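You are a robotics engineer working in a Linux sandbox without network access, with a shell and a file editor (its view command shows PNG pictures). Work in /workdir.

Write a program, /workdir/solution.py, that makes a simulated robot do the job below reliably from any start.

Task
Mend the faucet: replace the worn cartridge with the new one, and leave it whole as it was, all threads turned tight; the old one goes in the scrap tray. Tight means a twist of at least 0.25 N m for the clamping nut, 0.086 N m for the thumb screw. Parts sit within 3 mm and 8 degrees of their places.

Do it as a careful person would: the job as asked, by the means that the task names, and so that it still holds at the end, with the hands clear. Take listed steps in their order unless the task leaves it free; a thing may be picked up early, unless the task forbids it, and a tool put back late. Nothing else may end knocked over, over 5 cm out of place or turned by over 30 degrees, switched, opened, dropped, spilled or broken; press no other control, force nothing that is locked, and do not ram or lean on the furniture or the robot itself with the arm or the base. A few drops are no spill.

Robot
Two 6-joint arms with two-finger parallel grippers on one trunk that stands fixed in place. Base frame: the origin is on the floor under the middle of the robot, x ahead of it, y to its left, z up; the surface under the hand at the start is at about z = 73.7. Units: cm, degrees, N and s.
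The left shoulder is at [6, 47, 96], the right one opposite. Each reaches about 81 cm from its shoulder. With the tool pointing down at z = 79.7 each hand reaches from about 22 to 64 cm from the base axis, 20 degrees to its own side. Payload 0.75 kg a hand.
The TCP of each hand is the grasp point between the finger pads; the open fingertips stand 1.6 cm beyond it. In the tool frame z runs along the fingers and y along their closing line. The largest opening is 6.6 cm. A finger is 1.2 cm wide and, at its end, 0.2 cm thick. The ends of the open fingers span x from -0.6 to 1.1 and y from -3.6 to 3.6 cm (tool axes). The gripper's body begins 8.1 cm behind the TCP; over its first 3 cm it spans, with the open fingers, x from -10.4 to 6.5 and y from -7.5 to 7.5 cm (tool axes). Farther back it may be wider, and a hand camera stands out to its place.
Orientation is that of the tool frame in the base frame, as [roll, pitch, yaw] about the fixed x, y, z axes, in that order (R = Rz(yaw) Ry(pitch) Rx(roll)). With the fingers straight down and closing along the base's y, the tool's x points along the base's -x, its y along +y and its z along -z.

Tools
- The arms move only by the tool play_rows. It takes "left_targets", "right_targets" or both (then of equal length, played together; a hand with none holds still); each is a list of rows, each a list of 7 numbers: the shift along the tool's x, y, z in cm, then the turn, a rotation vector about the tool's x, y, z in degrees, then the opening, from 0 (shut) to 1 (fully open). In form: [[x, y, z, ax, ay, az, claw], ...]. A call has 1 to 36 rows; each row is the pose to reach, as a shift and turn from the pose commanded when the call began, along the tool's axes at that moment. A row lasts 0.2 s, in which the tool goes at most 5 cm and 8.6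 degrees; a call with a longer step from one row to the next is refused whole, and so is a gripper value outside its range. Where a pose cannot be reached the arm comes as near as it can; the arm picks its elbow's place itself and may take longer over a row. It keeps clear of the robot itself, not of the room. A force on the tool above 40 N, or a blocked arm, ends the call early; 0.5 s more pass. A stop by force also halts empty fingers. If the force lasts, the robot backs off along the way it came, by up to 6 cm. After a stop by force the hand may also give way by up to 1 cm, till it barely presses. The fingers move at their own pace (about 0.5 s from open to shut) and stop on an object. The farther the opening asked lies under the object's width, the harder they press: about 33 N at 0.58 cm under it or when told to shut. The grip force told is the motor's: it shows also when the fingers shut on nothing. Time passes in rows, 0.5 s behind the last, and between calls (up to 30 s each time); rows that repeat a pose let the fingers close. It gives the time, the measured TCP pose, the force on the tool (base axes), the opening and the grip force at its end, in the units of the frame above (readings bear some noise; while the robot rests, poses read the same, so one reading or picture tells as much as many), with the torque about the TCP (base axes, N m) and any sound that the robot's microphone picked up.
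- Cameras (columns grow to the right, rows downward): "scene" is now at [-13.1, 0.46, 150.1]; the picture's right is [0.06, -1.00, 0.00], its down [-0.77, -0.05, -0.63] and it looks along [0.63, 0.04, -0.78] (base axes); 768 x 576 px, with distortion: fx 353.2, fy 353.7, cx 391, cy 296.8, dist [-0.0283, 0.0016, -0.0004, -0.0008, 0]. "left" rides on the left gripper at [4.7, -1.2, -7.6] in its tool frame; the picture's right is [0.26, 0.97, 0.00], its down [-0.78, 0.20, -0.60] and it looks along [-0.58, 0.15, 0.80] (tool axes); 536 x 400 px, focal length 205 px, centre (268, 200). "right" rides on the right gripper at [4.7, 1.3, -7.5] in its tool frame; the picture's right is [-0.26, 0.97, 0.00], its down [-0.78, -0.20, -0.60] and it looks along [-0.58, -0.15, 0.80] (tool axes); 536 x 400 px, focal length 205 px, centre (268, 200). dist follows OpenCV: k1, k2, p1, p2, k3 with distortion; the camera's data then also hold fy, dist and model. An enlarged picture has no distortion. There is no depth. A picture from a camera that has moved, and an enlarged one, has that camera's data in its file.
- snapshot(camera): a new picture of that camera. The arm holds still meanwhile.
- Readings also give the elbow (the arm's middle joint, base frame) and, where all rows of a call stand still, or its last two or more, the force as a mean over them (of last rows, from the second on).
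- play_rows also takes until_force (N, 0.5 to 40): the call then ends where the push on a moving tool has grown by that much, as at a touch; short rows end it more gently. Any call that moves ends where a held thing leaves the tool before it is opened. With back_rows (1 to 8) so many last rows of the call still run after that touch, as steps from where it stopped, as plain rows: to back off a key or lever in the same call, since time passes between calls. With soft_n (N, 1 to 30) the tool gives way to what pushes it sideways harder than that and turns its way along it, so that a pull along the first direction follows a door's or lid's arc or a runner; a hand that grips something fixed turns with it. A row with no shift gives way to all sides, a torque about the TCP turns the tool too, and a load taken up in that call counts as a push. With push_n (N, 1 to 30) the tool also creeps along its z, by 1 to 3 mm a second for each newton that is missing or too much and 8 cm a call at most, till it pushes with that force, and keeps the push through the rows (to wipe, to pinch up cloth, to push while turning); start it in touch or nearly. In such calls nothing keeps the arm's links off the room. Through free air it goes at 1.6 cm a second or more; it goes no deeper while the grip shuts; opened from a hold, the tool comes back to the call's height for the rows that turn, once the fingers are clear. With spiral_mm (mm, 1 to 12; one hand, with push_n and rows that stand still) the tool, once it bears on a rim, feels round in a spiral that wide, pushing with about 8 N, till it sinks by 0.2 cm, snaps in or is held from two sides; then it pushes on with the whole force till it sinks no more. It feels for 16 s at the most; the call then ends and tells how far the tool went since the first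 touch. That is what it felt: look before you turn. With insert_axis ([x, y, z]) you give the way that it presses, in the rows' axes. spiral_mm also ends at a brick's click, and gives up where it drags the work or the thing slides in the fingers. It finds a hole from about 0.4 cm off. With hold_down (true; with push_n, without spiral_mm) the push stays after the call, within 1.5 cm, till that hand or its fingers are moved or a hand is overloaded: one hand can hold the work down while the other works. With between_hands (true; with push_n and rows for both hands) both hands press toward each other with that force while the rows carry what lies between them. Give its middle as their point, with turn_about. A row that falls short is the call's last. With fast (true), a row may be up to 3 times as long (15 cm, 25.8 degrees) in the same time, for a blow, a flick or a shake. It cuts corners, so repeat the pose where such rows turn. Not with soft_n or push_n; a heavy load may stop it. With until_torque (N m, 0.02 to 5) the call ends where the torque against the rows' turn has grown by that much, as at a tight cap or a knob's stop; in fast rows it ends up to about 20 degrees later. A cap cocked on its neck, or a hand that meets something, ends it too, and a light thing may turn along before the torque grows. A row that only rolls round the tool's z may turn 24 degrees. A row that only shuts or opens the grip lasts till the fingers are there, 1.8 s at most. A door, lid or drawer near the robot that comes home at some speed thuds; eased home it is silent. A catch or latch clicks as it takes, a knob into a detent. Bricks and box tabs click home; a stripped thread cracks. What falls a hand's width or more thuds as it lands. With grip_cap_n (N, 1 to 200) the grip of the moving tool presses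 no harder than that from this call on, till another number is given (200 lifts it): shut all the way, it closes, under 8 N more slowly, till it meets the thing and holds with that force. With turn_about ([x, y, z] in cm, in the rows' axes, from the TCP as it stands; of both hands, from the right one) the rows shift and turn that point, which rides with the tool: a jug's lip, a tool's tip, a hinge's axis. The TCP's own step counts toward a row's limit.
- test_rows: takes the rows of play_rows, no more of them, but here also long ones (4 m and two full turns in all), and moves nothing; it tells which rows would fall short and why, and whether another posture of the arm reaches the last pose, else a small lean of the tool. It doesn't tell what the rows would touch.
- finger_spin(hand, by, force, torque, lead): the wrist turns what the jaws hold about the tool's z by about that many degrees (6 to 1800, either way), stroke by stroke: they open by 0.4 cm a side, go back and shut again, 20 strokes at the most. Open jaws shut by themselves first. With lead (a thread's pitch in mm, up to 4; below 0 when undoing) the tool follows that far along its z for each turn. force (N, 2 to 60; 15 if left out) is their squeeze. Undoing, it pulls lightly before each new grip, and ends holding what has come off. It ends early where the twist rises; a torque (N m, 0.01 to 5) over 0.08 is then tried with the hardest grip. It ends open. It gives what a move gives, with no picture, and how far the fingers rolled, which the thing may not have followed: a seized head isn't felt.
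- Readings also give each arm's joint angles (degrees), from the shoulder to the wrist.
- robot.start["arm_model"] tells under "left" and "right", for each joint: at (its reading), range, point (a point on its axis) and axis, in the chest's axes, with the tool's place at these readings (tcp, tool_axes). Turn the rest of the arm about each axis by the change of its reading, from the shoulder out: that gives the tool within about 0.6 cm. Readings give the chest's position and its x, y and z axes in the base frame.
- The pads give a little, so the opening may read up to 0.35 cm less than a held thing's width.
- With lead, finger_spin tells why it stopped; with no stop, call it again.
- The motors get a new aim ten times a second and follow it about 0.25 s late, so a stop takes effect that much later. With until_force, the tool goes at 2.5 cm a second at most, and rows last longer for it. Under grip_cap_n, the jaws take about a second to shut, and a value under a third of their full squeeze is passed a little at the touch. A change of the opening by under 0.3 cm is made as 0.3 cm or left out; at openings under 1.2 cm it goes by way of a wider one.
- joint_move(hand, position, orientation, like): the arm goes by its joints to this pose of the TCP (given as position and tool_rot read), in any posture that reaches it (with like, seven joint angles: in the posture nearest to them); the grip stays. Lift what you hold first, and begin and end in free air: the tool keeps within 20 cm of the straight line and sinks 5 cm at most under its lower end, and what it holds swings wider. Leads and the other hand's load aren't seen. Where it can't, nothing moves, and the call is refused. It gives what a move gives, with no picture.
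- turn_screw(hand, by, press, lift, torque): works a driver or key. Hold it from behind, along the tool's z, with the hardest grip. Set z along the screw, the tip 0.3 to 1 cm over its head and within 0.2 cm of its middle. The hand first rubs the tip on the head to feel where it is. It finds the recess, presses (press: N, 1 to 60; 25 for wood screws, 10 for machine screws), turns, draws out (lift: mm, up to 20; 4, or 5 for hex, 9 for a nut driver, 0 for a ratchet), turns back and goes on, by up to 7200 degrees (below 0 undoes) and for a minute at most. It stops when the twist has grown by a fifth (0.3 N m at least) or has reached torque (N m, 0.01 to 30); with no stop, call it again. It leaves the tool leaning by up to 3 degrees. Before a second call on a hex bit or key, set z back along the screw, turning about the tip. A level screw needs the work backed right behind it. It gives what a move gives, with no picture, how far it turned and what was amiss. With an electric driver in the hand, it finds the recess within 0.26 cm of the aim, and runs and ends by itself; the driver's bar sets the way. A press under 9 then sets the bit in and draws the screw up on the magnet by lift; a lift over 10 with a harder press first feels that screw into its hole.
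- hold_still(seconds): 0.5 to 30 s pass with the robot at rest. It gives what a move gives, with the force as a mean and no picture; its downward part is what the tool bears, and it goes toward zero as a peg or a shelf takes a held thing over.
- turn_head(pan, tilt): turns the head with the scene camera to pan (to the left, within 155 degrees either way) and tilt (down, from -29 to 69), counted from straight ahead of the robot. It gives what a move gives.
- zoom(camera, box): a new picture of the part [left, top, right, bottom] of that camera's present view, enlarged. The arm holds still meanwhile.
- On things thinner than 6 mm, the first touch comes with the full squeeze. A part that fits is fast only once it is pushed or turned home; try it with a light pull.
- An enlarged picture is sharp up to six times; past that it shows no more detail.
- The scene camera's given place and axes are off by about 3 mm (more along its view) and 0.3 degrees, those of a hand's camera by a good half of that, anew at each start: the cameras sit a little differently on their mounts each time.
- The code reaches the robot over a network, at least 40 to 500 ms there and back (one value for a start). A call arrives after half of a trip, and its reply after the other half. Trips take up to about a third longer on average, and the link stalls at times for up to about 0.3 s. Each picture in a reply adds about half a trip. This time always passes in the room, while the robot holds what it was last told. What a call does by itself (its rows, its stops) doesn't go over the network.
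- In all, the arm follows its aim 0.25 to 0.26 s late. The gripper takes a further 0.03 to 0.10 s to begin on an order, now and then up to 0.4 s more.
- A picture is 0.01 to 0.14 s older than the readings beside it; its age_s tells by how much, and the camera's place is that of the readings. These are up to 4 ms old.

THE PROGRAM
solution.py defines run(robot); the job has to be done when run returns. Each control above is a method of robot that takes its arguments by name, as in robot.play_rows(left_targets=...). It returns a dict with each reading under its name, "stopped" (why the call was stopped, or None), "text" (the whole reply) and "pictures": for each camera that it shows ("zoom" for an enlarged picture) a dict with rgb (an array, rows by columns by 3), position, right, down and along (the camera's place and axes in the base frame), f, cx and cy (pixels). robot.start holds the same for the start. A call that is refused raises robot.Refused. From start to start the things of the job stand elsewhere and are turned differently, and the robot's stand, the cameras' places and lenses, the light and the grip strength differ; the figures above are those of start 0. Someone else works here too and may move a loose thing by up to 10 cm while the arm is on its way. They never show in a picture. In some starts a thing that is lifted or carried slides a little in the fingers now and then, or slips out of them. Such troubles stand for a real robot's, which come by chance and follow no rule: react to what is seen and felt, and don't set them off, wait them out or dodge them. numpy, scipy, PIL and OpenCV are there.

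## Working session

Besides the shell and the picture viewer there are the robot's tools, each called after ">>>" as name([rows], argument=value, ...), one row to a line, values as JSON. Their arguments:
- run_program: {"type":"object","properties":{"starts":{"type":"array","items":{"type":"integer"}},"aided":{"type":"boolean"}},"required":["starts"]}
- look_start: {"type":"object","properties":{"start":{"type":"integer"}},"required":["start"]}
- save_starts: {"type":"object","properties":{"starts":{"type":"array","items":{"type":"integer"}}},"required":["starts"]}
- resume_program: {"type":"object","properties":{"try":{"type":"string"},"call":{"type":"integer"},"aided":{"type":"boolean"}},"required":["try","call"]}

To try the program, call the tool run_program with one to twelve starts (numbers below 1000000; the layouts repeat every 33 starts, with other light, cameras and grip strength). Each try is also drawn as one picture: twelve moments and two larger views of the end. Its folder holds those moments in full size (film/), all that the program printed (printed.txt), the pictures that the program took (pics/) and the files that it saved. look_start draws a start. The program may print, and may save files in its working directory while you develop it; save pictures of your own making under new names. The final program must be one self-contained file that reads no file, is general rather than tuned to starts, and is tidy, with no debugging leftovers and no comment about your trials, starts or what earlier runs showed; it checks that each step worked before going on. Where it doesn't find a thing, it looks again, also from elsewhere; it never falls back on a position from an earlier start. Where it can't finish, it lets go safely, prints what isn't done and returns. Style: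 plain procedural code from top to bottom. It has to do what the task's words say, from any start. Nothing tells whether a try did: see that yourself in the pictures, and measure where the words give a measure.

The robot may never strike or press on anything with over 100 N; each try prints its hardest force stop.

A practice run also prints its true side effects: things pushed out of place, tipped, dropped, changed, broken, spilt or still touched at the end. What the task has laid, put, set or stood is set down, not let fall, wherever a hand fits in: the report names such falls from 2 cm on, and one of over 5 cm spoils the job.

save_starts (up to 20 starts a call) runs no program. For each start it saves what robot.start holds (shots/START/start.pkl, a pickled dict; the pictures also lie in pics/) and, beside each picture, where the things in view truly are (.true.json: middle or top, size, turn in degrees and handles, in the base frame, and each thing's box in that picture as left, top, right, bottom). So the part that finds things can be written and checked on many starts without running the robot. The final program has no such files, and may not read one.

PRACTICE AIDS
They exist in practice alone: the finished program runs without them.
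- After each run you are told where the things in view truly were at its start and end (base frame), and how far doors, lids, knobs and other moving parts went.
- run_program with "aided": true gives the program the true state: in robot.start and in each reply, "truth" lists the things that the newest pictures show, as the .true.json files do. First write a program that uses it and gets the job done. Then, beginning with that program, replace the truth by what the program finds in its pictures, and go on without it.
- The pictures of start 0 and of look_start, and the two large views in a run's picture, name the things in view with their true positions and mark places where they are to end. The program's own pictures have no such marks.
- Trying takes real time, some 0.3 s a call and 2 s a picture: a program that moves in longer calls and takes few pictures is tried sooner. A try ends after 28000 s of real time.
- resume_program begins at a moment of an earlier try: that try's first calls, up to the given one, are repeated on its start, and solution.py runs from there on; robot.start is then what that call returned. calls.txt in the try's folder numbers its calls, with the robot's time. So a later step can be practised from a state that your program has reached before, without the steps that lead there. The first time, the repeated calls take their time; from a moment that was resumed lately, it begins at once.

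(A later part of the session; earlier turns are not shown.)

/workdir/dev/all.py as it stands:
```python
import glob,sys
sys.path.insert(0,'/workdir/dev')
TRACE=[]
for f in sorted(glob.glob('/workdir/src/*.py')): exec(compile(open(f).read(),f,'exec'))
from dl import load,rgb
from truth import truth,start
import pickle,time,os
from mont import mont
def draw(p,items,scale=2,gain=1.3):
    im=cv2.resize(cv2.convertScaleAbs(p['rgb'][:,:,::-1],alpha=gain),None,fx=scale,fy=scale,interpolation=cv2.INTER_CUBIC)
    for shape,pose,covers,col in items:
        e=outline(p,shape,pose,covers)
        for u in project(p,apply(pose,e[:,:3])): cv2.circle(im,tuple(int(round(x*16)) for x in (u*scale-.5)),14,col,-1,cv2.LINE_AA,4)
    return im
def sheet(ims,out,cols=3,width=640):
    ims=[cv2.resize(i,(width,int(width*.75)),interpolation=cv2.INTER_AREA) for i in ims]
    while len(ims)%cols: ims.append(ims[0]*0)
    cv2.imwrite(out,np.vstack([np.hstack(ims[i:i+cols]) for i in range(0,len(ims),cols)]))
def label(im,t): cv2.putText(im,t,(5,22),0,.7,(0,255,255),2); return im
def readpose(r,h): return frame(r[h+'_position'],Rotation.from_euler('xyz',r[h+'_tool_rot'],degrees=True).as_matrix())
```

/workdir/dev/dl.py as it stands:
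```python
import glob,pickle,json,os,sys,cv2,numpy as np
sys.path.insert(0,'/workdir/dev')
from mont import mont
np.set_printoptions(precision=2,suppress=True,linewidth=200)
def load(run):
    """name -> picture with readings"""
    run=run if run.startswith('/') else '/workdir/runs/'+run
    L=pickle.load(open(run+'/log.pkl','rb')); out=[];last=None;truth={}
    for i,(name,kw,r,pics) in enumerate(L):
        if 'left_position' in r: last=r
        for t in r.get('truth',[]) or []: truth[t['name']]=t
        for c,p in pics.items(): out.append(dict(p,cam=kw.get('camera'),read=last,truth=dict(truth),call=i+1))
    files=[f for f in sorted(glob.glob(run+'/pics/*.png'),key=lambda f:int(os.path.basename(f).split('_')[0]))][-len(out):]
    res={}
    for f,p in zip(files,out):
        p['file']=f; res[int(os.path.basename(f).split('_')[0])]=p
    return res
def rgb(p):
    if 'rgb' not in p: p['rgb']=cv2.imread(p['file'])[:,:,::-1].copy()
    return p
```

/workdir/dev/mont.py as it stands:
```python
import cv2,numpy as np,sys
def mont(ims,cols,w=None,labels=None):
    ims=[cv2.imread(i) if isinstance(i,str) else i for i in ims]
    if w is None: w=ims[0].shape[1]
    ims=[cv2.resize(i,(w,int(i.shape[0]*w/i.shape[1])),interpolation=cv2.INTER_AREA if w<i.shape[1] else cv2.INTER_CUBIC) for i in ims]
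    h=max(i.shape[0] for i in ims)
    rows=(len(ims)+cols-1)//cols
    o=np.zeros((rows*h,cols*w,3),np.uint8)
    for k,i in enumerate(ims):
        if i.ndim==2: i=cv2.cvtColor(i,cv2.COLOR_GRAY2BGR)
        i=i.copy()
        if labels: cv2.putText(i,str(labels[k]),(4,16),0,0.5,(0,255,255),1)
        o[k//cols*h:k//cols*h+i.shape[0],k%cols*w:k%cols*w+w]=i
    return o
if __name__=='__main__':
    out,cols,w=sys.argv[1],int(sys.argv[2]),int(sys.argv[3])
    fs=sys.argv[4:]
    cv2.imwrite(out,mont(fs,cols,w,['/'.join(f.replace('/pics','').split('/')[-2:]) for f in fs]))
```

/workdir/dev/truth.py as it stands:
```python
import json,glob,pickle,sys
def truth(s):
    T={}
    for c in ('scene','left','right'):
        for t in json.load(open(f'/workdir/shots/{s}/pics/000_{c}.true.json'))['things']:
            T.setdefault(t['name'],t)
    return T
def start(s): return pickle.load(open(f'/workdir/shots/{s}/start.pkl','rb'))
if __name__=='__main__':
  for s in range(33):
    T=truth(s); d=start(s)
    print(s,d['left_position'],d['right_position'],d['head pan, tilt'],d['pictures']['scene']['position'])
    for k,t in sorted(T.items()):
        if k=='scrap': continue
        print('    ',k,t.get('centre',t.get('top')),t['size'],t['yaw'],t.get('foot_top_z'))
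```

```bash
cd /workdir && cat runs/022_start7/printed.txt | cut -c1-190
```

```text
   sight 0.70 [ 0.35  0.34 -0.06  0.3   1.13 -1.25] [-0.    0.   -0.    0.01  0.01 -0.01]
   sight 0.70 [ 0.27 -0.15 -0.03 -0.38  0.24  0.22] [ 0.01 -0.   -0.02 -0.11  0.06  0.12]
strokes screw 0 -133.89880359129282 46.10119640870719
   sight 0.66 [-0.   -0.01  0.03 -0.14 -0.07 -0.01] [-0.   -0.    0.02 -0.05 -0.02 -0.  ]
[13] grasp screw t 23.8 [38.23 19.13 94.69] z [0.06 0.03] yaw -131.0 F [0.49, -0.58, 3.84] T [0.35, 0.03, -0.03] w 1.65 30.3
[14] turned 0.50 t 27.1 [38.18 19.05 94.73] z [-0.01 -0.04] yaw 49.0 F [4.0, -3.7, -8.7] T [0.2, 0.15, -0.05] w 1.65 29.4
     true thumb screw [38.2, 19.1, 93.1] 93.0 0 [91.8, 94.3]
[19] grasp screw t 34.6 [38.19 19.09 94.94] z [0.05 0.17] yaw -131.0 F [-0.05, 0.37, 5.58] T [-0.09, 0.17, 0.01] w 1.65 30.1
[20] turned 1.00 t 37.9 [38.19 19.08 94.98] z [-0.01 -0.04] yaw 49.0 F [6.9, -6.4, 4.8] T [0.29, 0.18, -0.05] w 1.65 30.3
     true thumb screw [38.2, 19.1, 93.1] -87.0 0 [91.9, 94.4]
[24] grasp screw t 44.2 [38.22 19.1  94.79] z [-0.02  0.1 ] yaw -131.0 F [2.99, -2.3, 4.23] T [0.12, 0.23, 0.04] w 1.65 30.2
[25] turned 1.50 t 47.5 [38.19 19.06 94.83] z [-0.15 -0.06] yaw 48.9 F [7.2, -5.7, -4.8] T [0.16, 0.1, -0.01] w 1.65 29.6
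     true thumb screw [38.2, 19.1, 93.2] 93.0 0 [91.9, 94.4]
[29] grasp screw t 53.8 [38.19 19.06 94.95] z [0.06 0.03] yaw -131.2 F [9.6, -8.45, -0.53] T [0.2, 0.16, 0.02] w 1.65 30.1
[30] turned 2.00 t 57.1 [38.21 19.09 94.97] z [-0.01 -0.05] yaw 48.8 F [4.3, -4.1, 0.4] T [0.13, -0.22, -0.05] w 1.65 30.0
     true thumb screw [38.2, 19.1, 93.2] -87.0 0 [91.9, 94.5]
[34] grasp screw t 63.5 [38.16 19.06 94.93] z [-0.01 -0.05] yaw -131.3 F [4.93, -3.75, 0.22] T [0.16, 0.24, 0.02] w 1.65 29.3
[35] turned 2.50 t 66.8 [38.24 19.13 94.95] z [0.06 0.03] yaw 49.1 F [0.1, 0.9, -0.9] T [-0.25, -0.17, -0.03] w 1.65 29.8
     true thumb screw [38.2, 19.1, 93.2] 93.0 0 [92.0, 94.5]
[39] grasp screw t 73.2 [38.12 19.   94.96] z [-0.08  0.03] yaw -130.9 F [0.09, -0.24, -0.9] T [-0.06, -0.16, 0.0] w 1.65 30.1
[40] turned 3.00 t 76.5 [38.28 19.17 94.98] z [0.13 0.11] yaw 49.3 F [8.4, -7.2, -0.7] T [-0.05, 0.0, -0.03] w 1.65 29.7
     true thumb screw [38.2, 19.1, 93.3] -87.0 0 [92.0, 94.5]
[44] grasp screw t 82.8 [38.15 19.04 95.02] z [-0.08  0.02] yaw -131.1 F [-1.44, 1.32, -1.16] T [-0.19, -0.21, -0.02] w 1.65 29.9
[45] turned 3.50 t 86.1 [38.26 19.12 95.02] z [0.06 0.03] yaw 49.0 F [6.4, -6.0, -0.3] T [-0.05, -0.18, -0.04] w 1.65 30.2
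     true thumb screw [38.2, 19.0, 93.3] 93.0 0 [92.0, 94.5]
[46] pulled 0.47 t 87.6 [38.27 19.11 95.49] z [-0.17  0.23] yaw 49.1 F [1.7, -0.4, -6.7] T [-0.12, -0.23, -0.01] w 1.65 30.1
     true thumb screw [38.2, 19.1, 93.7] 93.0 0 [92.5, 95.0]
     true thumb screw [38.2, 19.0, 93.3] 93.0 0 [92.0, 94.5]
plan 1.5759616186035752 0.08201861381530762
   sight 0.61 [-0.06  0.   -0.13 -0.01  0.21 -0.05] [-0.04  0.   -0.11 -0.01  0.14 -0.04]
[54] grasp lever t 98.9 [38.27 19.06 92.57] z [-0.02  0.01] yaw -11.8 F [2.87, -2.21, 6.17] T [-0.05, 0.31, 0.06] w 3.8 28.8
[55] pull 0 t 100.6 [38.26 19.12 93.22] z [-0.17  0.25] yaw -11.9 F [2.3, -1.0, -8.3] T [-0.18, -0.22, 0.01] w 3.8 30.1
     true faucet lever [34.9, 18.9, 92.6] -87.0 3 [90.7, 94.4]
   hold lever 0.68 [0.04 0.01 1.89] change [-0.04 -0.02 -0.13] [-0.59 -3.12  0.  ]
     true faucet lever [34.8, 18.9, 94.8] -87.0 3 [93.0, 96.7]
   hold lever 0.68 [0.04 0.01 1.91] change [0.01 0.01 0.02] [-0.33  0.46  0.06]
      lower [-0.16  0.03  0.25]
      lower [0.05 0.02 0.1 ]
set down lever [47.13 40.61 73.4 ]
     true faucet lever [43.9, 40.3, 74.9] -87.0 0 [73.3, 76.5]
plan 1.7185639059057758 0.24675369262695312
   sight 0.64 [-0.01 -0.02  0.05  0.01 -0.   -0.03] [-0.01 -0.01  0.04  0.01 -0.   -0.02]
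[70] grasp dome t 125.8 [38.24 19.09 88.95] z [-0.06 -0.01] yaw -37.1 F [2.43, -2.27, 7.79] T [0.27, 0.23, 0.04] w 4.98 30.1
   [71] play_rows  ['heard: pop']
[71] pull 0 t 127.5 [38.19 19.15 89.79] z [-0.3   0.17] yaw -37.2 F [3.0, -1.2, -8.1] T [-0.13, -0.21, 0.01] w 4.98 29.7
     true dome shroud [38.2, 19.1, 89.3] -87.0 0 [87.5, 91.1]
   hold dome 0.83 [0.02 0.01 2.26] change [-0.02  0.02  0.01] [-0.25 -0.23  0.  ]
     true dome shroud [38.1, 19.2, 95.4] -87.0 0 [93.7, 97.2]
   hold dome 0.75 [0.02 0.   2.25] change [-0.   -0.01 -0.02] [ 0.17 -0.14  0.  ]
      lower [ 0.18 -0.03  0.36]
      lower [ 0.14 -0.05 -0.02]
      lower [ 0.18 -0.04 -0.05]
set down dome [46.74 50.54 73.25]
     true dome shroud [46.8, 50.4, 75.1] 3.0 0 [73.3, 76.8]
strokes nut 0 -133.89880359129282 46.10119640870719
   sight 0.68 [-0.04 -0.02  0.06 -0.01  0.11  0.07] [-0.02 -0.01  0.05 -0.01  0.07  0.05]
[88] grasp nut t 157.5 [38.19 19.04 89.12] z [ 0.15 -0.14] yaw -130.9 F [-3.75, 2.7, 0.93] T [-0.03, -0.06, -0.07] w 4.35 29.7
[89] turned 0.50 t 161.0 [38.26 19.14 89.24] z [-0.14 -0.02] yaw 48.9 F [-1.7, 1.8, -5.2] T [-0.22, -0.43, -0.09] w 4.35 30.3
     true clamping nut [38.2, 19.1, 88.3] 93.0 0 [87.1, 89.6]
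[93] grasp nut t 167.9 [38.24 19.11 89.32] z [ 0.22 -0.07] yaw -131.0 F [9.37, -8.07, -0.57] T [0.44, 0.51, -0.04] w 4.35 30.0
[94] turned 1.00 t 171.2 [38.21 19.08 89.39] z [-0.29 -0.03] yaw 49.1 F [-2.1, 2.5, 4.8] T [-0.01, 0.11, -0.02] w 4.35 29.8
     true clamping nut [38.2, 19.1, 88.4] -87.0 0 [87.2, 89.7]
[100] grasp nut t 180.2 [38.27 19.14 89.39] z [-0.07  0.06] yaw -130.6 F [2.82, -2.04, -0.75] T [0.1, 0.1, -0.05] w 4.35 30.1
[101] turned 1.50 t 183.4 [38.17 19.07 89.44] z [ 0.07 -0.09] yaw 48.5 F [4.1, -3.4, -0.7] T [0.27, 0.08, -0.17] w 4.35 30.2
     true clamping nut [38.2, 19.1, 88.5] 92.0 0 [87.2, 89.8]
[106] grasp nut t 190.9 [38.22 19.09 89.47] z [ 0.08 -0.21] yaw -130.8 F [3.47, -2.36, -1.21] T [-0.2, -0.23, -0.02] w 4.35 29.5
[107] turned 2.00 t 194.2 [38.22 19.08 89.53] z [-0.15  0.12] yaw 49.0 F [-3.4, 5.2, 3.7] T [-0.3, -0.06, -0.01] w 4.35 30.4
     true clamping nut [38.2, 19.1, 88.6] -88.0 0 [87.3, 89.8]
[112] grasp nut t 201.6 [38.23 19.11 89.35] z [-0.08  0.05] yaw -131.1 F [-1.28, 1.91, 0.84] T [-0.18, -0.06, -0.03] w 4.35 30.0
[113] turned 2.50 t 204.9 [38.2  19.1  89.41] z [-0.01 -0.02] yaw 48.4 F [3.8, -2.7, -5.6] T [-0.22, -0.26, -0.1] w 4.35 30.0
     true clamping nut [38.2, 19.1, 88.6] 91.0 0 [87.4, 89.9]
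[117] grasp nut t 211.2 [38.18 19.06 89.58] z [ 0.07 -0.08] yaw -131.1 F [8.57, -7.56, -1.33] T [-0.02, 0.32, 0.06] w 4.35 29.9
[118] turned 3.00 t 214.5 [38.23 19.12 89.66] z [-0.01  0.13] yaw 48.7 F [-4.2, 3.9, -0.2] T [-0.3, -0.35, -0.1] w 4.35 30.6
     true clamping nut [38.2, 19.1, 88.7] -89.0 0 [87.5, 90.0]
[122] grasp nut t 221.4 [38.23 19.1  89.58] z [-0.   -0.01] yaw -131.0 F [9.06, -7.69, -0.81] T [0.09, 0.43, -0.02] w 4.35 30.3
[123] turned 3.50 t 224.7 [38.17 19.12 89.63] z [-0.01  0.13] yaw 48.9 F [5.0, -3.5, -3.9] T [-0.11, -0.26, -0.08] w 4.35 30.0
     true clamping nut [38.2, 19.1, 88.8] 91.0 0 [87.5, 90.0]
[124] pulled 0.48 t 226.1 [38.07 19.18 90.11] z [-0.31  0.39] yaw 48.9 F [3.8, -2.6, -8.7] T [-0.12, -0.17, 0.03] w 4.35 29.8
     true clamping nut [38.1, 19.2, 89.3] 91.0 0 [88.0, 90.5]
[125] pull 0 t 227.8 [37.85 19.38 90.73] z [-0.83  0.71] yaw 48.9 F [1.2, -1.7, -7.9] T [-0.11, -0.21, 0.0] w 4.35 30.1
     true clamping nut [37.9, 19.4, 89.9] 91.0 1 [88.5, 91.2]
   hold nut 0.75 [0.1  0.01 2.5 ] change [0.12 0.03 0.38] [-0.16  4.1  -0.03]
     true clamping nut [37.9, 19.4, 94.2] 93.0 4 [92.7, 95.7]
   hold nut 0.79 [0.15 0.   2.71] change [ 0.05 -0.    0.22] [-0.22  1.65  0.05]
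      lower [ 0.01 -0.02  0.38]
      lower [ 0.04 -0.01  0.02]
      lower [ 0.2  -0.01 -0.11]
set down nut [36.78 50.05 73.19]
     true clamping nut [36.8, 49.9, 74.6] 48.0 0 [73.3, 75.9]
plan 1.8954728322492564 0.06283020973205566
   sight 0.59 [-0.14 -0.11 -0.09 -0.27  0.67  0.52] [-0.11 -0.08 -0.08 -0.21  0.58  0.47]
[143] grasp worn cartridge t 257.6 [38.24 18.98 92.05] z [ 0.02 -0.13] yaw 3.0 F [2.58, -2.78, 4.06] T [0.14, 0.17, 0.02] w 0.89 30.0
[144] pull 0 t 259.3 [38.24 19.06 92.37] z [-0.3   0.25] yaw 3.1 F [4.5, -3.9, -12.7] T [-0.18, -0.24, -0.01] w 0.89 30.0
     true worn cartridge [38.1, 19.1, 89.6] -87.0 1 [86.2, 92.9]
[145] pull 6 t 260.6 [38.35 18.98 92.95] z [-0.19  0.05] yaw 3.1 F [4.4, -2.7, -9.9] T [0.11, 0.0, -0.05] w 0.89 29.5
     true worn cartridge [38.2, 19.0, 90.2] -87.0 1 [86.8, 93.5]
   hold worn cartridge 0.63 [-0.02  0.03  6.19] change [-0.06 -0.1   0.04] [-0.37 -1.24  2.87]
     true worn cartridge [38.2, 18.9, 92.4] -87.0 2 [89.0, 95.7]
   hold worn cartridge 0.61 [-0.11  0.09  6.5 ] change [-0.09  0.05  0.31] [-0.47  0.71 -0.01]
      lower [0.01 0.05 0.31]
      lower [ 0.02  0.02 -0.26]
      lower [ 0.11  0.03 -0.52]
   [154] play_rows stopped in row 4 (left hand): the force on the tool passed its limit at 47 N (the readings are from after the stop); the commanded pose is now the measured one []
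      lower [ 0.08  0.   -0.48]
set down worn cartridge [28.66 49.64 72.82]
     true worn cartridge [28.4, 49.5, 76.6] -84.0 0 [73.3, 79.9]
== checkpoint 158 stripped
plan 2.1534479741224497 [[-1.   0.   0.  -0. ]
 [ 0.   1.   0.   0. ]
 [-0.   0.  -1.   6.2]
 [ 0.   0.   0.   1. ]]
   loose new cartridge 0.66 [34.1   4.64 73.43] change [ 0.   -0.06  0.13] [-0.84 -0.04 -3.71]
   loose new cartridge 0.65 [34.12  4.64 73.28] change [ 0.01 -0.08 -0.14] [-0.6   0.26  2.59]
[167] grasp new cartridge t 293.8 [34.12  4.67 79.35] z [-0.04 -0.22] yaw -116.0 F [1.18, -2.29, 5.1] T [0.14, 0.1, -0.08] w 0.89 29.9
   hold new cartridge 0.60 [ 0.01 -0.02  6.03] change [-0.05 -0.02 -0.03] [-0.23 -0.42  2.57]
     true new cartridge [33.9, 4.9, 78.8] 154.0 1 [75.4, 82.1]
== checkpoint 169 cartridge held
   hold new cartridge 0.66 [-0.03  0.01  6.07] change [-0.04  0.03  0.04] [ 0.04  0.17 -0.99]
      lower [-0.01 -0.02  1.98]
      lower [ 0.   -0.03  1.86]
   insert new cartridge 0 1.86
     true new cartridge [38.2, 19.1, 91.1] -85.0 0 [87.8, 94.4]
   hold new cartridge 0.69 [-0.07  0.04  6.24] change [-0.04  0.03  0.16] [-0.02  0.36  2.1 ]
      lower [ 0.05 -0.06  2.2 ]
      lower [ 0.12 -0.07  2.07]
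   insert new cartridge 1 2.07
     true new cartridge [38.2, 19.0, 91.5] -83.0 1 [88.1, 94.8]
   hold new cartridge 0.67 [-0.04  0.03  6.13] change [ 0.03 -0.01 -0.11] [-0.19 -0.26 -0.45]
      lower [ 0.02 -0.11  2.2 ]
      lower [-0.03 -0.06  1.97]
      lower [-0.01 -0.1   1.82]
      lower [ 0.03 -0.05  1.75]
   insert new cartridge 2 1.75
     true new cartridge [38.2, 19.2, 91.0] -84.0 1 [87.7, 94.3]
   hold new cartridge 0.69 [-0.05  0.03  6.17] change [-0.02  0.    0.04] [0.13 0.01 0.61]
      lower [0.01 0.02 1.85]
      lower [-0.02  0.09  1.31]
      lower [0.01 0.08 0.98]
      lower [0.01 0.09 0.85]
   insert new cartridge 3 0.85
     true new cartridge [38.3, 19.0, 90.2] -83.0 0 [86.8, 93.5]
   hold new cartridge 0.50 [ 0.48 -0.49  6.18] change [ 0.53 -0.51  0.01] [4.95 1.95 1.47]
      lower [ 0.05 -0.05  2.  ]
      lower [ 0.09 -0.06  1.83]
      lower [ 0.12 -0.1   1.82]
   insert new cartridge 4 1.82
     true new cartridge [38.4, 19.3, 91.2] -82.0 5 [87.7, 94.7]
   hold new cartridge 0.65 [ 0.01 -0.    5.96] change [-0.47  0.48 -0.22] [-4.9  -2.41 -1.89]
      lower [ 0.11 -0.13  2.14]
      lower [ 0.15 -0.18  2.13]
   insert new cartridge 5 2.13
     true new cartridge [38.6, 19.1, 91.2] -84.0 0 [87.9, 94.6]
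   hold new cartridge 0.69 [-0.    0.01  5.97] change [-0.01  0.01  0.01] [-0.08  0.04  1.15]
      lower [ 0.04 -0.07  2.11]
      lower [ 0.08 -0.1   2.09]
   insert new cartridge 6 2.09
     true new cartridge [38.2, 18.8, 91.2] -83.0 1 [87.9, 94.5]
   hold new cartridge 0.72 [ 0.01 -0.02  5.86] change [ 0.01 -0.03 -0.1 ] [ 0.18 -0.47  0.17]
      lower [ 0.15 -0.18  2.09]
      lower [ 0.15 -0.24  1.74]
      lower [ 0.16 -0.26  1.34]
      lower [ 0.16 -0.28  1.09]
      lower [ 0.18 -0.28  1.  ]
   insert new cartridge 7 1.00
     true new cartridge [38.3, 19.2, 90.0] -82.0 1 [86.7, 93.3]
   hold new cartridge 0.55 [-0.15  0.05  6.57] change [-0.16  0.07  0.71] [-1.72 -3.29  1.8 ]
     true new cartridge [38.3, 19.2, 90.0] -82.0 1 [86.7, 93.3]
   loose nut 0.75 [36.84 50.01 73.44] change [ 0.06 -0.04  0.25] [0.07 0.1  0.  ]
   loose nut 0.76 [36.87 50.07 73.34] change [ 0.03  0.06 -0.11] [0.48 0.03 0.27]
[246] grasp nut t 391.1 [36.92 50.01 75.46] z [-0.01 -0.27] yaw -1.8 F [1.66, -0.57, 6.15] T [0.11, 0.28, -0.01] w 4.39 29.8
   hold nut 0.72 [-0.01  0.01  2.21] change [-0.05 -0.05  0.09] [-0.31 -0.18  0.29]
     true clamping nut [37.0, 50.0, 77.7] 48.0 0 [76.4, 79.0]
== checkpoint 248 nut held
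   [249] play_rows stopped in row 6 (left hand): the held thing left the tool; the commanded pose is now the measured one ['heard: thud']
   hold nut 0.23 [-0.21  0.77  2.01] change [-0.21  0.76 -0.21] [-5.98  8.79 -1.35]
   [253] play_rows stopped in row 5 (left hand): the force on the tool passed its limit at 51 N (the readings are from after the stop); the commanded pose is now the measured one []
   [255] play_rows stopped in row 5 (left hand): the force on the tool passed its limit at 49 N (the readings are from after the stop); the commanded pose is now the measured one []
   [257] play_rows stopped in row 5 (left hand): the force on the tool passed its limit at 45 N (the readings are from after the stop); the commanded pose is now the measured one []
   [259] play_rows stopped in row 5 (left hand): the force on the tool passed its limit at 40 N (the readings are from after the stop); the commanded pose is now the measured one []
   [261] play_rows stopped in row 5 (left hand): the force on the tool passed its limit at 40 N (the readings are from after the stop); the commanded pose is now the measured one []
   [263] play_rows stopped in row 5 (left hand): the force on the tool passed its limit at 40 N (the readings are from after the stop); the commanded pose is now the measured one []
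   [265] play_rows stopped in row 5 (left hand): the force on the tool passed its limit at 40 N (the readings are from after the stop); the commanded pose is now the measured one []
      lower [0.51 0.25 5.51]
   insert nut 0 5.51
     true clamping nut [37.1, 51.5, 74.6] 51.0 0 [73.3, 75.9]
   hold nut 0.22 [ 0.39 -0.45  2.43] change [ 0.4  -0.47  0.22] [ 3.65 -2.33  0.47]
   [269] play_rows stopped in row 8 (left hand): the force on the tool passed its limit at 44 N (the readings are from after the stop); the commanded pose is now the measured one []
   [271] play_rows stopped in row 4 (left hand): the force on the tool passed its limit at 44 N (the readings are from after the stop); the commanded pose is now the measured one []
   [273] play_rows stopped in row 4 (left hand): the force on the tool passed its limit at 43 N (the readings are from after the stop); the commanded pose is now the measured one []
   [276] play_rows stopped in row 4 (left hand): the force on the tool passed its limit at 44 N (the readings are from after the stop); the commanded pose is now the measured one []
   [278] play_rows stopped in row 4 (left hand): the force on the tool passed its limit at 42 N (the readings are from after the stop); the commanded pose is now the measured one []
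      lower [ 0.22 -0.26  5.04]
   insert nut 1 5.04
     true clamping nut [37.1, 51.5, 74.6] 51.0 0 [73.3, 75.9]
   hold nut 0.27 [-0.14 -0.8   2.34] change [-0.13 -0.82  0.12] [  3.36 -10.3    0.84]
   [284] play_rows stopped in row 6 (left hand): the force on the tool passed its limit at 45 N (the readings are from after the stop); the commanded pose is now the measured one []
   [286] play_rows stopped in row 4 (left hand): the force on the tool passed its limit at 40 N (the readings are from after the stop); the commanded pose is now the measured one []
   [288] play_rows stopped in row 4 (left hand): the force on the tool passed its limit at 40 N (the readings are from after the stop); the commanded pose is now the measured one []
   [291] play_rows stopped in row 4 (left hand): the force on the tool passed its limit at 51 N (the readings are from after the stop); the commanded pose is now the measured one []
   [293] play_rows stopped in row 4 (left hand): the force on the tool passed its limit at 40 N (the readings are from after the stop); the commanded pose is now the measured one []
   [295] play_rows stopped in row 4 (left hand): the force on the tool passed its limit at 40 N (the readings are from after the stop); the commanded pose is now the measured one []
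   [297] play_rows stopped in row 4 (left hand): the force on the tool passed its limit at 40 N (the readings are from after the stop); the commanded pose is now the measured one []
      lower [ 0.11 -0.3   5.01]
   insert nut 2 5.01
     true clamping nut [37.1, 51.5, 74.6] 51.0 0 [73.3, 75.9]
   hold nut 0.24 [ 0.4  -0.09  2.39] change [ 0.4  -0.1   0.18] [ 1.58 -0.93 -0.22]
   [301] play_rows stopped in row 6 (left hand): the force on the tool passed its limit at 48 N (the readings are from after the stop); the commanded pose is now the measured one []
   [303] play_rows stopped in row 4 (left hand): the force on the tool passed its limit at 40 N (the readings are from after the stop); the commanded pose is now the measured one []
   [305] play_rows stopped in row 4 (left hand): the force on the tool passed its limit at 40 N (the readings are from after the stop); the commanded pose is now the measured one []
   [307] play_rows stopped in row 4 (left hand): the force on the tool passed its limit at 40 N (the readings are from after the stop); the commanded pose is now the measured one []
   [309] play_rows stopped in row 4 (left hand): the force on the tool passed its limit at 40 N (the readings are from after the stop); the commanded pose is now the measured one []
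   [311] play_rows stopped in row 4 (left hand): the force on the tool passed its limit at 40 N (the readings are from after the stop); the commanded pose is now the measured one []
   [313] play_rows stopped in row 4 (left hand): the force on the tool passed its limit at 40 N (the readings are from after the stop); the commanded pose is now the measured one []
   [315] play_rows stopped in row 4 (left hand): the force on the tool passed its limit at 40 N (the readings are from after the stop); the commanded pose is now the measured one []
      lower [ 0.04 -0.08  4.97]
   insert nut 3 4.97
     true clamping nut [37.1, 51.5, 74.6] 51.0 0 [73.3, 75.9]
   hold nut 0.24 [-0.27 -0.8   2.29] change [-0.26 -0.81  0.08] [ 2.93 -9.97  0.85]
   [319] play_rows stopped in row 6 (left hand): the force on the tool passed its limit at 48 N (the readings are from after the stop); the commanded pose is now the measured one []
   [321] play_rows stopped in row 4 (left hand): the force on the tool passed its limit at 43 N (the readings are from after the stop); the commanded pose is now the measured one []
   [325] play_rows stopped in row 4 (left hand): the force on the tool passed its limit at 42 N (the readings are from after the stop); the commanded pose is now the measured one []
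      lower [ 0.22 -0.16  4.99]
   insert nut 4 4.99
     true clamping nut [37.1, 51.5, 74.6] 51.0 0 [73.3, 75.9]
   hold nut 0.27 [ 0.44 -0.04  2.43] change [ 0.44 -0.05  0.22] [ 2.58 -1.5   0.14]
   [332] play_rows stopped in row 6 (left hand): the force on the tool passed its limit at 41 N (the readings are from after the stop); the commanded pose is now the measured one []
   [335] play_rows stopped in row 4 (left hand): the force on the tool passed its limit at 48 N (the readings are from after the stop); the commanded pose is now the measured one []
   [337] play_rows stopped in row 4 (left hand): the force on the tool passed its limit at 40 N (the readings are from after the stop); the commanded pose is now the measured one []
   [341] play_rows stopped in row 4 (left hand): the force on the tool passed its limit at 40 N (the readings are from after the stop); the commanded pose is now the measured one []
      lower [-0.05 -0.3   4.97]
   insert nut 5 4.97
     true clamping nut [37.1, 51.5, 74.6] 51.0 0 [73.3, 75.9]
   hold nut 0.25 [-0.05 -1.01  2.34] change [-0.04 -1.02  0.12] [ 3.08 -7.63  0.88]
   [346] play_rows stopped in row 6 (left hand): the force on the tool passed its limit at 49 N (the readings are from after the stop); the commanded pose is now the measured one []
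   [348] play_rows stopped in row 4 (left hand): the force on the tool passed its limit at 40 N (the readings are from after the stop); the commanded pose is now the measured one []
   [350] play_rows stopped in row 4 (left hand): the force on the tool passed its limit at 40 N (the readings are from after the stop); the commanded pose is now the measured one []
   [353] play_rows stopped in row 4 (left hand): the force on the tool passed its limit at 42 N (the readings are from after the stop); the commanded pose is now the measured one []
   [356] play_rows stopped in row 4 (left hand): the force on the tool passed its limit at 40 N (the readings are from after the stop); the commanded pose is now the measured one []
   [358] play_rows stopped in row 4 (left hand): the force on the tool passed its limit at 40 N (the readings are from after the stop); the commanded pose is now the measured one []
      lower [0.25 0.02 4.97]
   insert nut 6 4.97
     true clamping nut [37.1, 51.5, 74.6] 51.0 0 [73.3, 75.9]
   hold nut 0.25 [-0.21 -0.73  2.5 ] change [-0.2  -0.74  0.28] [  2.02 -10.36   0.71]
   [362] play_rows stopped in row 6 (left hand): the force on the tool passed its limit at 46 N (the readings are from after the stop); the commanded pose is now the measured one []
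   [364] play_rows stopped in row 4 (left hand): the force on the tool passed its limit at 40 N (the readings are from after the stop); the commanded pose is now the measured one []
   [370] play_rows stopped in row 2 (left hand): the force on the tool passed its limit at 40 N (the readings are from after the stop); the commanded pose is now the measured one []
      lower [ 0.02 -0.19  5.  ]
   insert nut 7 5.00
     true clamping nut [37.1, 51.5, 74.6] 51.0 0 [73.3, 75.9]
   hold nut 0.31 [-0.21 -0.41  2.38] change [-0.2  -0.43  0.17] [  3.5  -11.9    0.84]
   [375] play_rows stopped in row 5 (left hand): the force on the tool passed its limit at 42 N (the readings are from after the stop); the commanded pose is now the measured one []
   [378] play_rows stopped in row 4 (left hand): the force on the tool passed its limit at 40 N (the readings are from after the stop); the commanded pose is now the measured one []
   [380] play_rows stopped in row 4 (left hand): the force on the tool passed its limit at 40 N (the readings are from after the stop); the commanded pose is now the measured one []
   [383] play_rows stopped in row 4 (left hand): the force on the tool passed its limit at 41 N (the readings are from after the stop); the commanded pose is now the measured one []
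   [385] play_rows stopped in row 4 (left hand): the force on the tool passed its limit at 40 N (the readings are from after the stop); the commanded pose is now the measured one []
      lower [-0.12  0.04  4.95]
   insert nut 8 4.95
     true clamping nut [37.1, 51.5, 74.6] 51.0 0 [73.3, 75.9]
   hold nut 0.29 [ 0.12 -0.75  2.49] change [ 0.13 -0.76  0.27] [ 4.15 -7.65  0.95]
   [390] play_rows stopped in row 6 (left hand): the force on the tool passed its limit at 47 N (the readings are from after the stop); the commanded pose is now the measured one []
== checkpoint 391 nut on
[ 0.46  0.04 -0.55 -0.59  1.76 -0.52  0.26 -0.04 -0.17  0.16  0.05  0.01 -0.25  0.05 -0.01]
calls 391 pictures 41 real 505 s
```

```bash
cd /workdir && python3 - <<'E'
exec(open('/workdir/dev/all.py').read())
L=pickle.load(open('runs/022_start7/log.pkl','rb'))
for i in (152,153,154,155,248,249,250,251,252,253,254,255):
    n,kw,r,p=L[i-1]
    print(i,n,r.get('t'),r.get('left_position'),r.get('left_force'),r.get('left_grip_width'),r.get('left_joint angles'),(r.get('stopped') or '')[:30], np.array(kw['left_targets'])[:6,2] if 'left_targets' in kw else kw)
P=load('022_start0'); print([(k,p['call']) for k,p in P.items()])
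P2=load('022_start13'); print([(k,p['call']) for k,p in P2.items()])
ks=list(P); k2=list(P2)
sheet([label(cv2.imread(P[k]['file']),'0/%d'%P[k]['call']) for k in ks[17:20]+ks[27:29]+ks[-3:-2]]+[label(cv2.imread(P2[k]['file']),'13/%d'%P2[k]['call']) for k in k2[13:14]+k2[17:20]+k2[-2:]],'tmp/a.png',4,480)
E
```

```text
152 play_rows 271.6 [28.48, 49.67, 79.58] [1.8, 0.7, 4.6] 0.89 [-7.4, 3.1, 0.0, 147.3, 1.3, 28.9, -4.1]  [0.23 0.43 0.63 0.63]
153 play_rows 273.1 [28.55, 49.68, 79.33] [-2.3, -0.5, 24.1] 0.89 [-7.3, 3.7, 0.0, 147.3, 1.3, 28.1, -3.9]  [0.12 0.36 0.56 0.56]
154 play_rows 274.8 [28.56, 49.66, 79.35] [-1.8, 0.4, 6.1] 0.89 [-7.3, 3.6, 0.0, 147.4, 1.3, 28.0, -3.7] stopped in row 4 (left hand):  [-0.15  0.05  0.25  0.25]
155 joint_move 275.7 [28.52, 49.65, 79.37] [-0.1, -0.2, -4.9] 0.89 [-7.3, 3.6, 0.0, 147.3, 1.3, 28.3, -3.7]  {'hand': 'left', 'position': [29.152820294639092, 49.68721544916388, 79.82146405463213], 'orientation': [-179.42358934032313, 2.3605023300598544, -175.17408341430826]}
248 snapshot None None None None None  {'camera': 'left'}
249 play_rows 395.6 [37.04, 50.01, 96.19] [2.2, 0.1, 0.0] 0.0 [-5.2, -6.9, 0.0, 117.1, -0.7, 67.8, -7.3] stopped in row 6 (left hand):  [ -3.13  -6.06  -9.   -11.93 -14.87 -17.8 ]
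250 joint_move 396.5 [37.04, 50.01, 96.19] [3.6, 0.0, -1.0] 0.0 [-5.2, -6.9, 0.0, 117.0, -0.7, 67.8, -7.3]  {'hand': 'left', 'position': [37.285710140267426, 50.04265341521896, 96.88201069273867], 'orientation': [178.91712175293029, 3.330339869582887, 177.6151773779328]}
251 snapshot None None None None None  {'camera': 'left'}
252 play_rows 403.9 [38.06, 18.88, 95.01] [-8.4, 7.5, -2.7] 0.0 [41.1, 15.1, 0.0, 91.2, 0.2, 72.9, -6.9]  [-0.01  0.17  0.63  0.45  0.4   0.41]
253 play_rows 405.5 [38.7, 19.14, 94.7] [-6.7, 5.0, -0.6] 0.0 [40.6, 14.3, 0.0, 93.1, -0.4, 69.4, -7.0] stopped in row 5 (left hand):  [1.38 2.2  3.03 3.85 3.85]
254 joint_move 406.4 [38.68, 19.15, 94.71] [-2.1, 0.5, 0.0] 0.0 [40.6, 14.3, 0.0, 93.1, -0.4, 69.5, -7.0]  {'hand': 'left', 'position': [38.924689540410974, 18.960271775084255, 95.65380649940641], 'orientation': [178.9670386476725, 4.664050201060837, 132.45386782100422]}
255 play_rows 408.0 [38.82, 19.14, 94.7] [-0.6, 0.2, 6.5] 0.0 [40.5, 14.0, 0.0, 93.5, -0.5, 68.5, -7.0] stopped in row 5 (left hand):  [1.6  2.35 3.09 3.83 3.83]
[(3, 3), (5, 5), (8, 7), (12, 10), (63, 50), (72, 57), (75, 59), (87, 69), (94, 75), (97, 77), (109, 87), (154, 125), (156, 127), (167, 137), (175, 144), (177, 146), (188, 156), (193, 160), (198, 165), (200, 167), (209, 175), (217, 183), (227, 192), (237, 201), (247, 211), (256, 219), (268, 230), (277, 239), (284, 246), (291, 252), (295, 256), (300, 261), (303, 263), (316, 276), (324, 283)]
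[(3, 3), (5, 5), (8, 7), (13, 10), (79, 60), (86, 66), (89, 68), (101, 78), (108, 84), (111, 86), (123, 96), (172, 139), (175, 141), (186, 151), (195, 160), (198, 162), (210, 173), (214, 177), (225, 187), (227, 189), (235, 197), (241, 202), (245, 206), (252, 212), (254, 214), (266, 225)]
```

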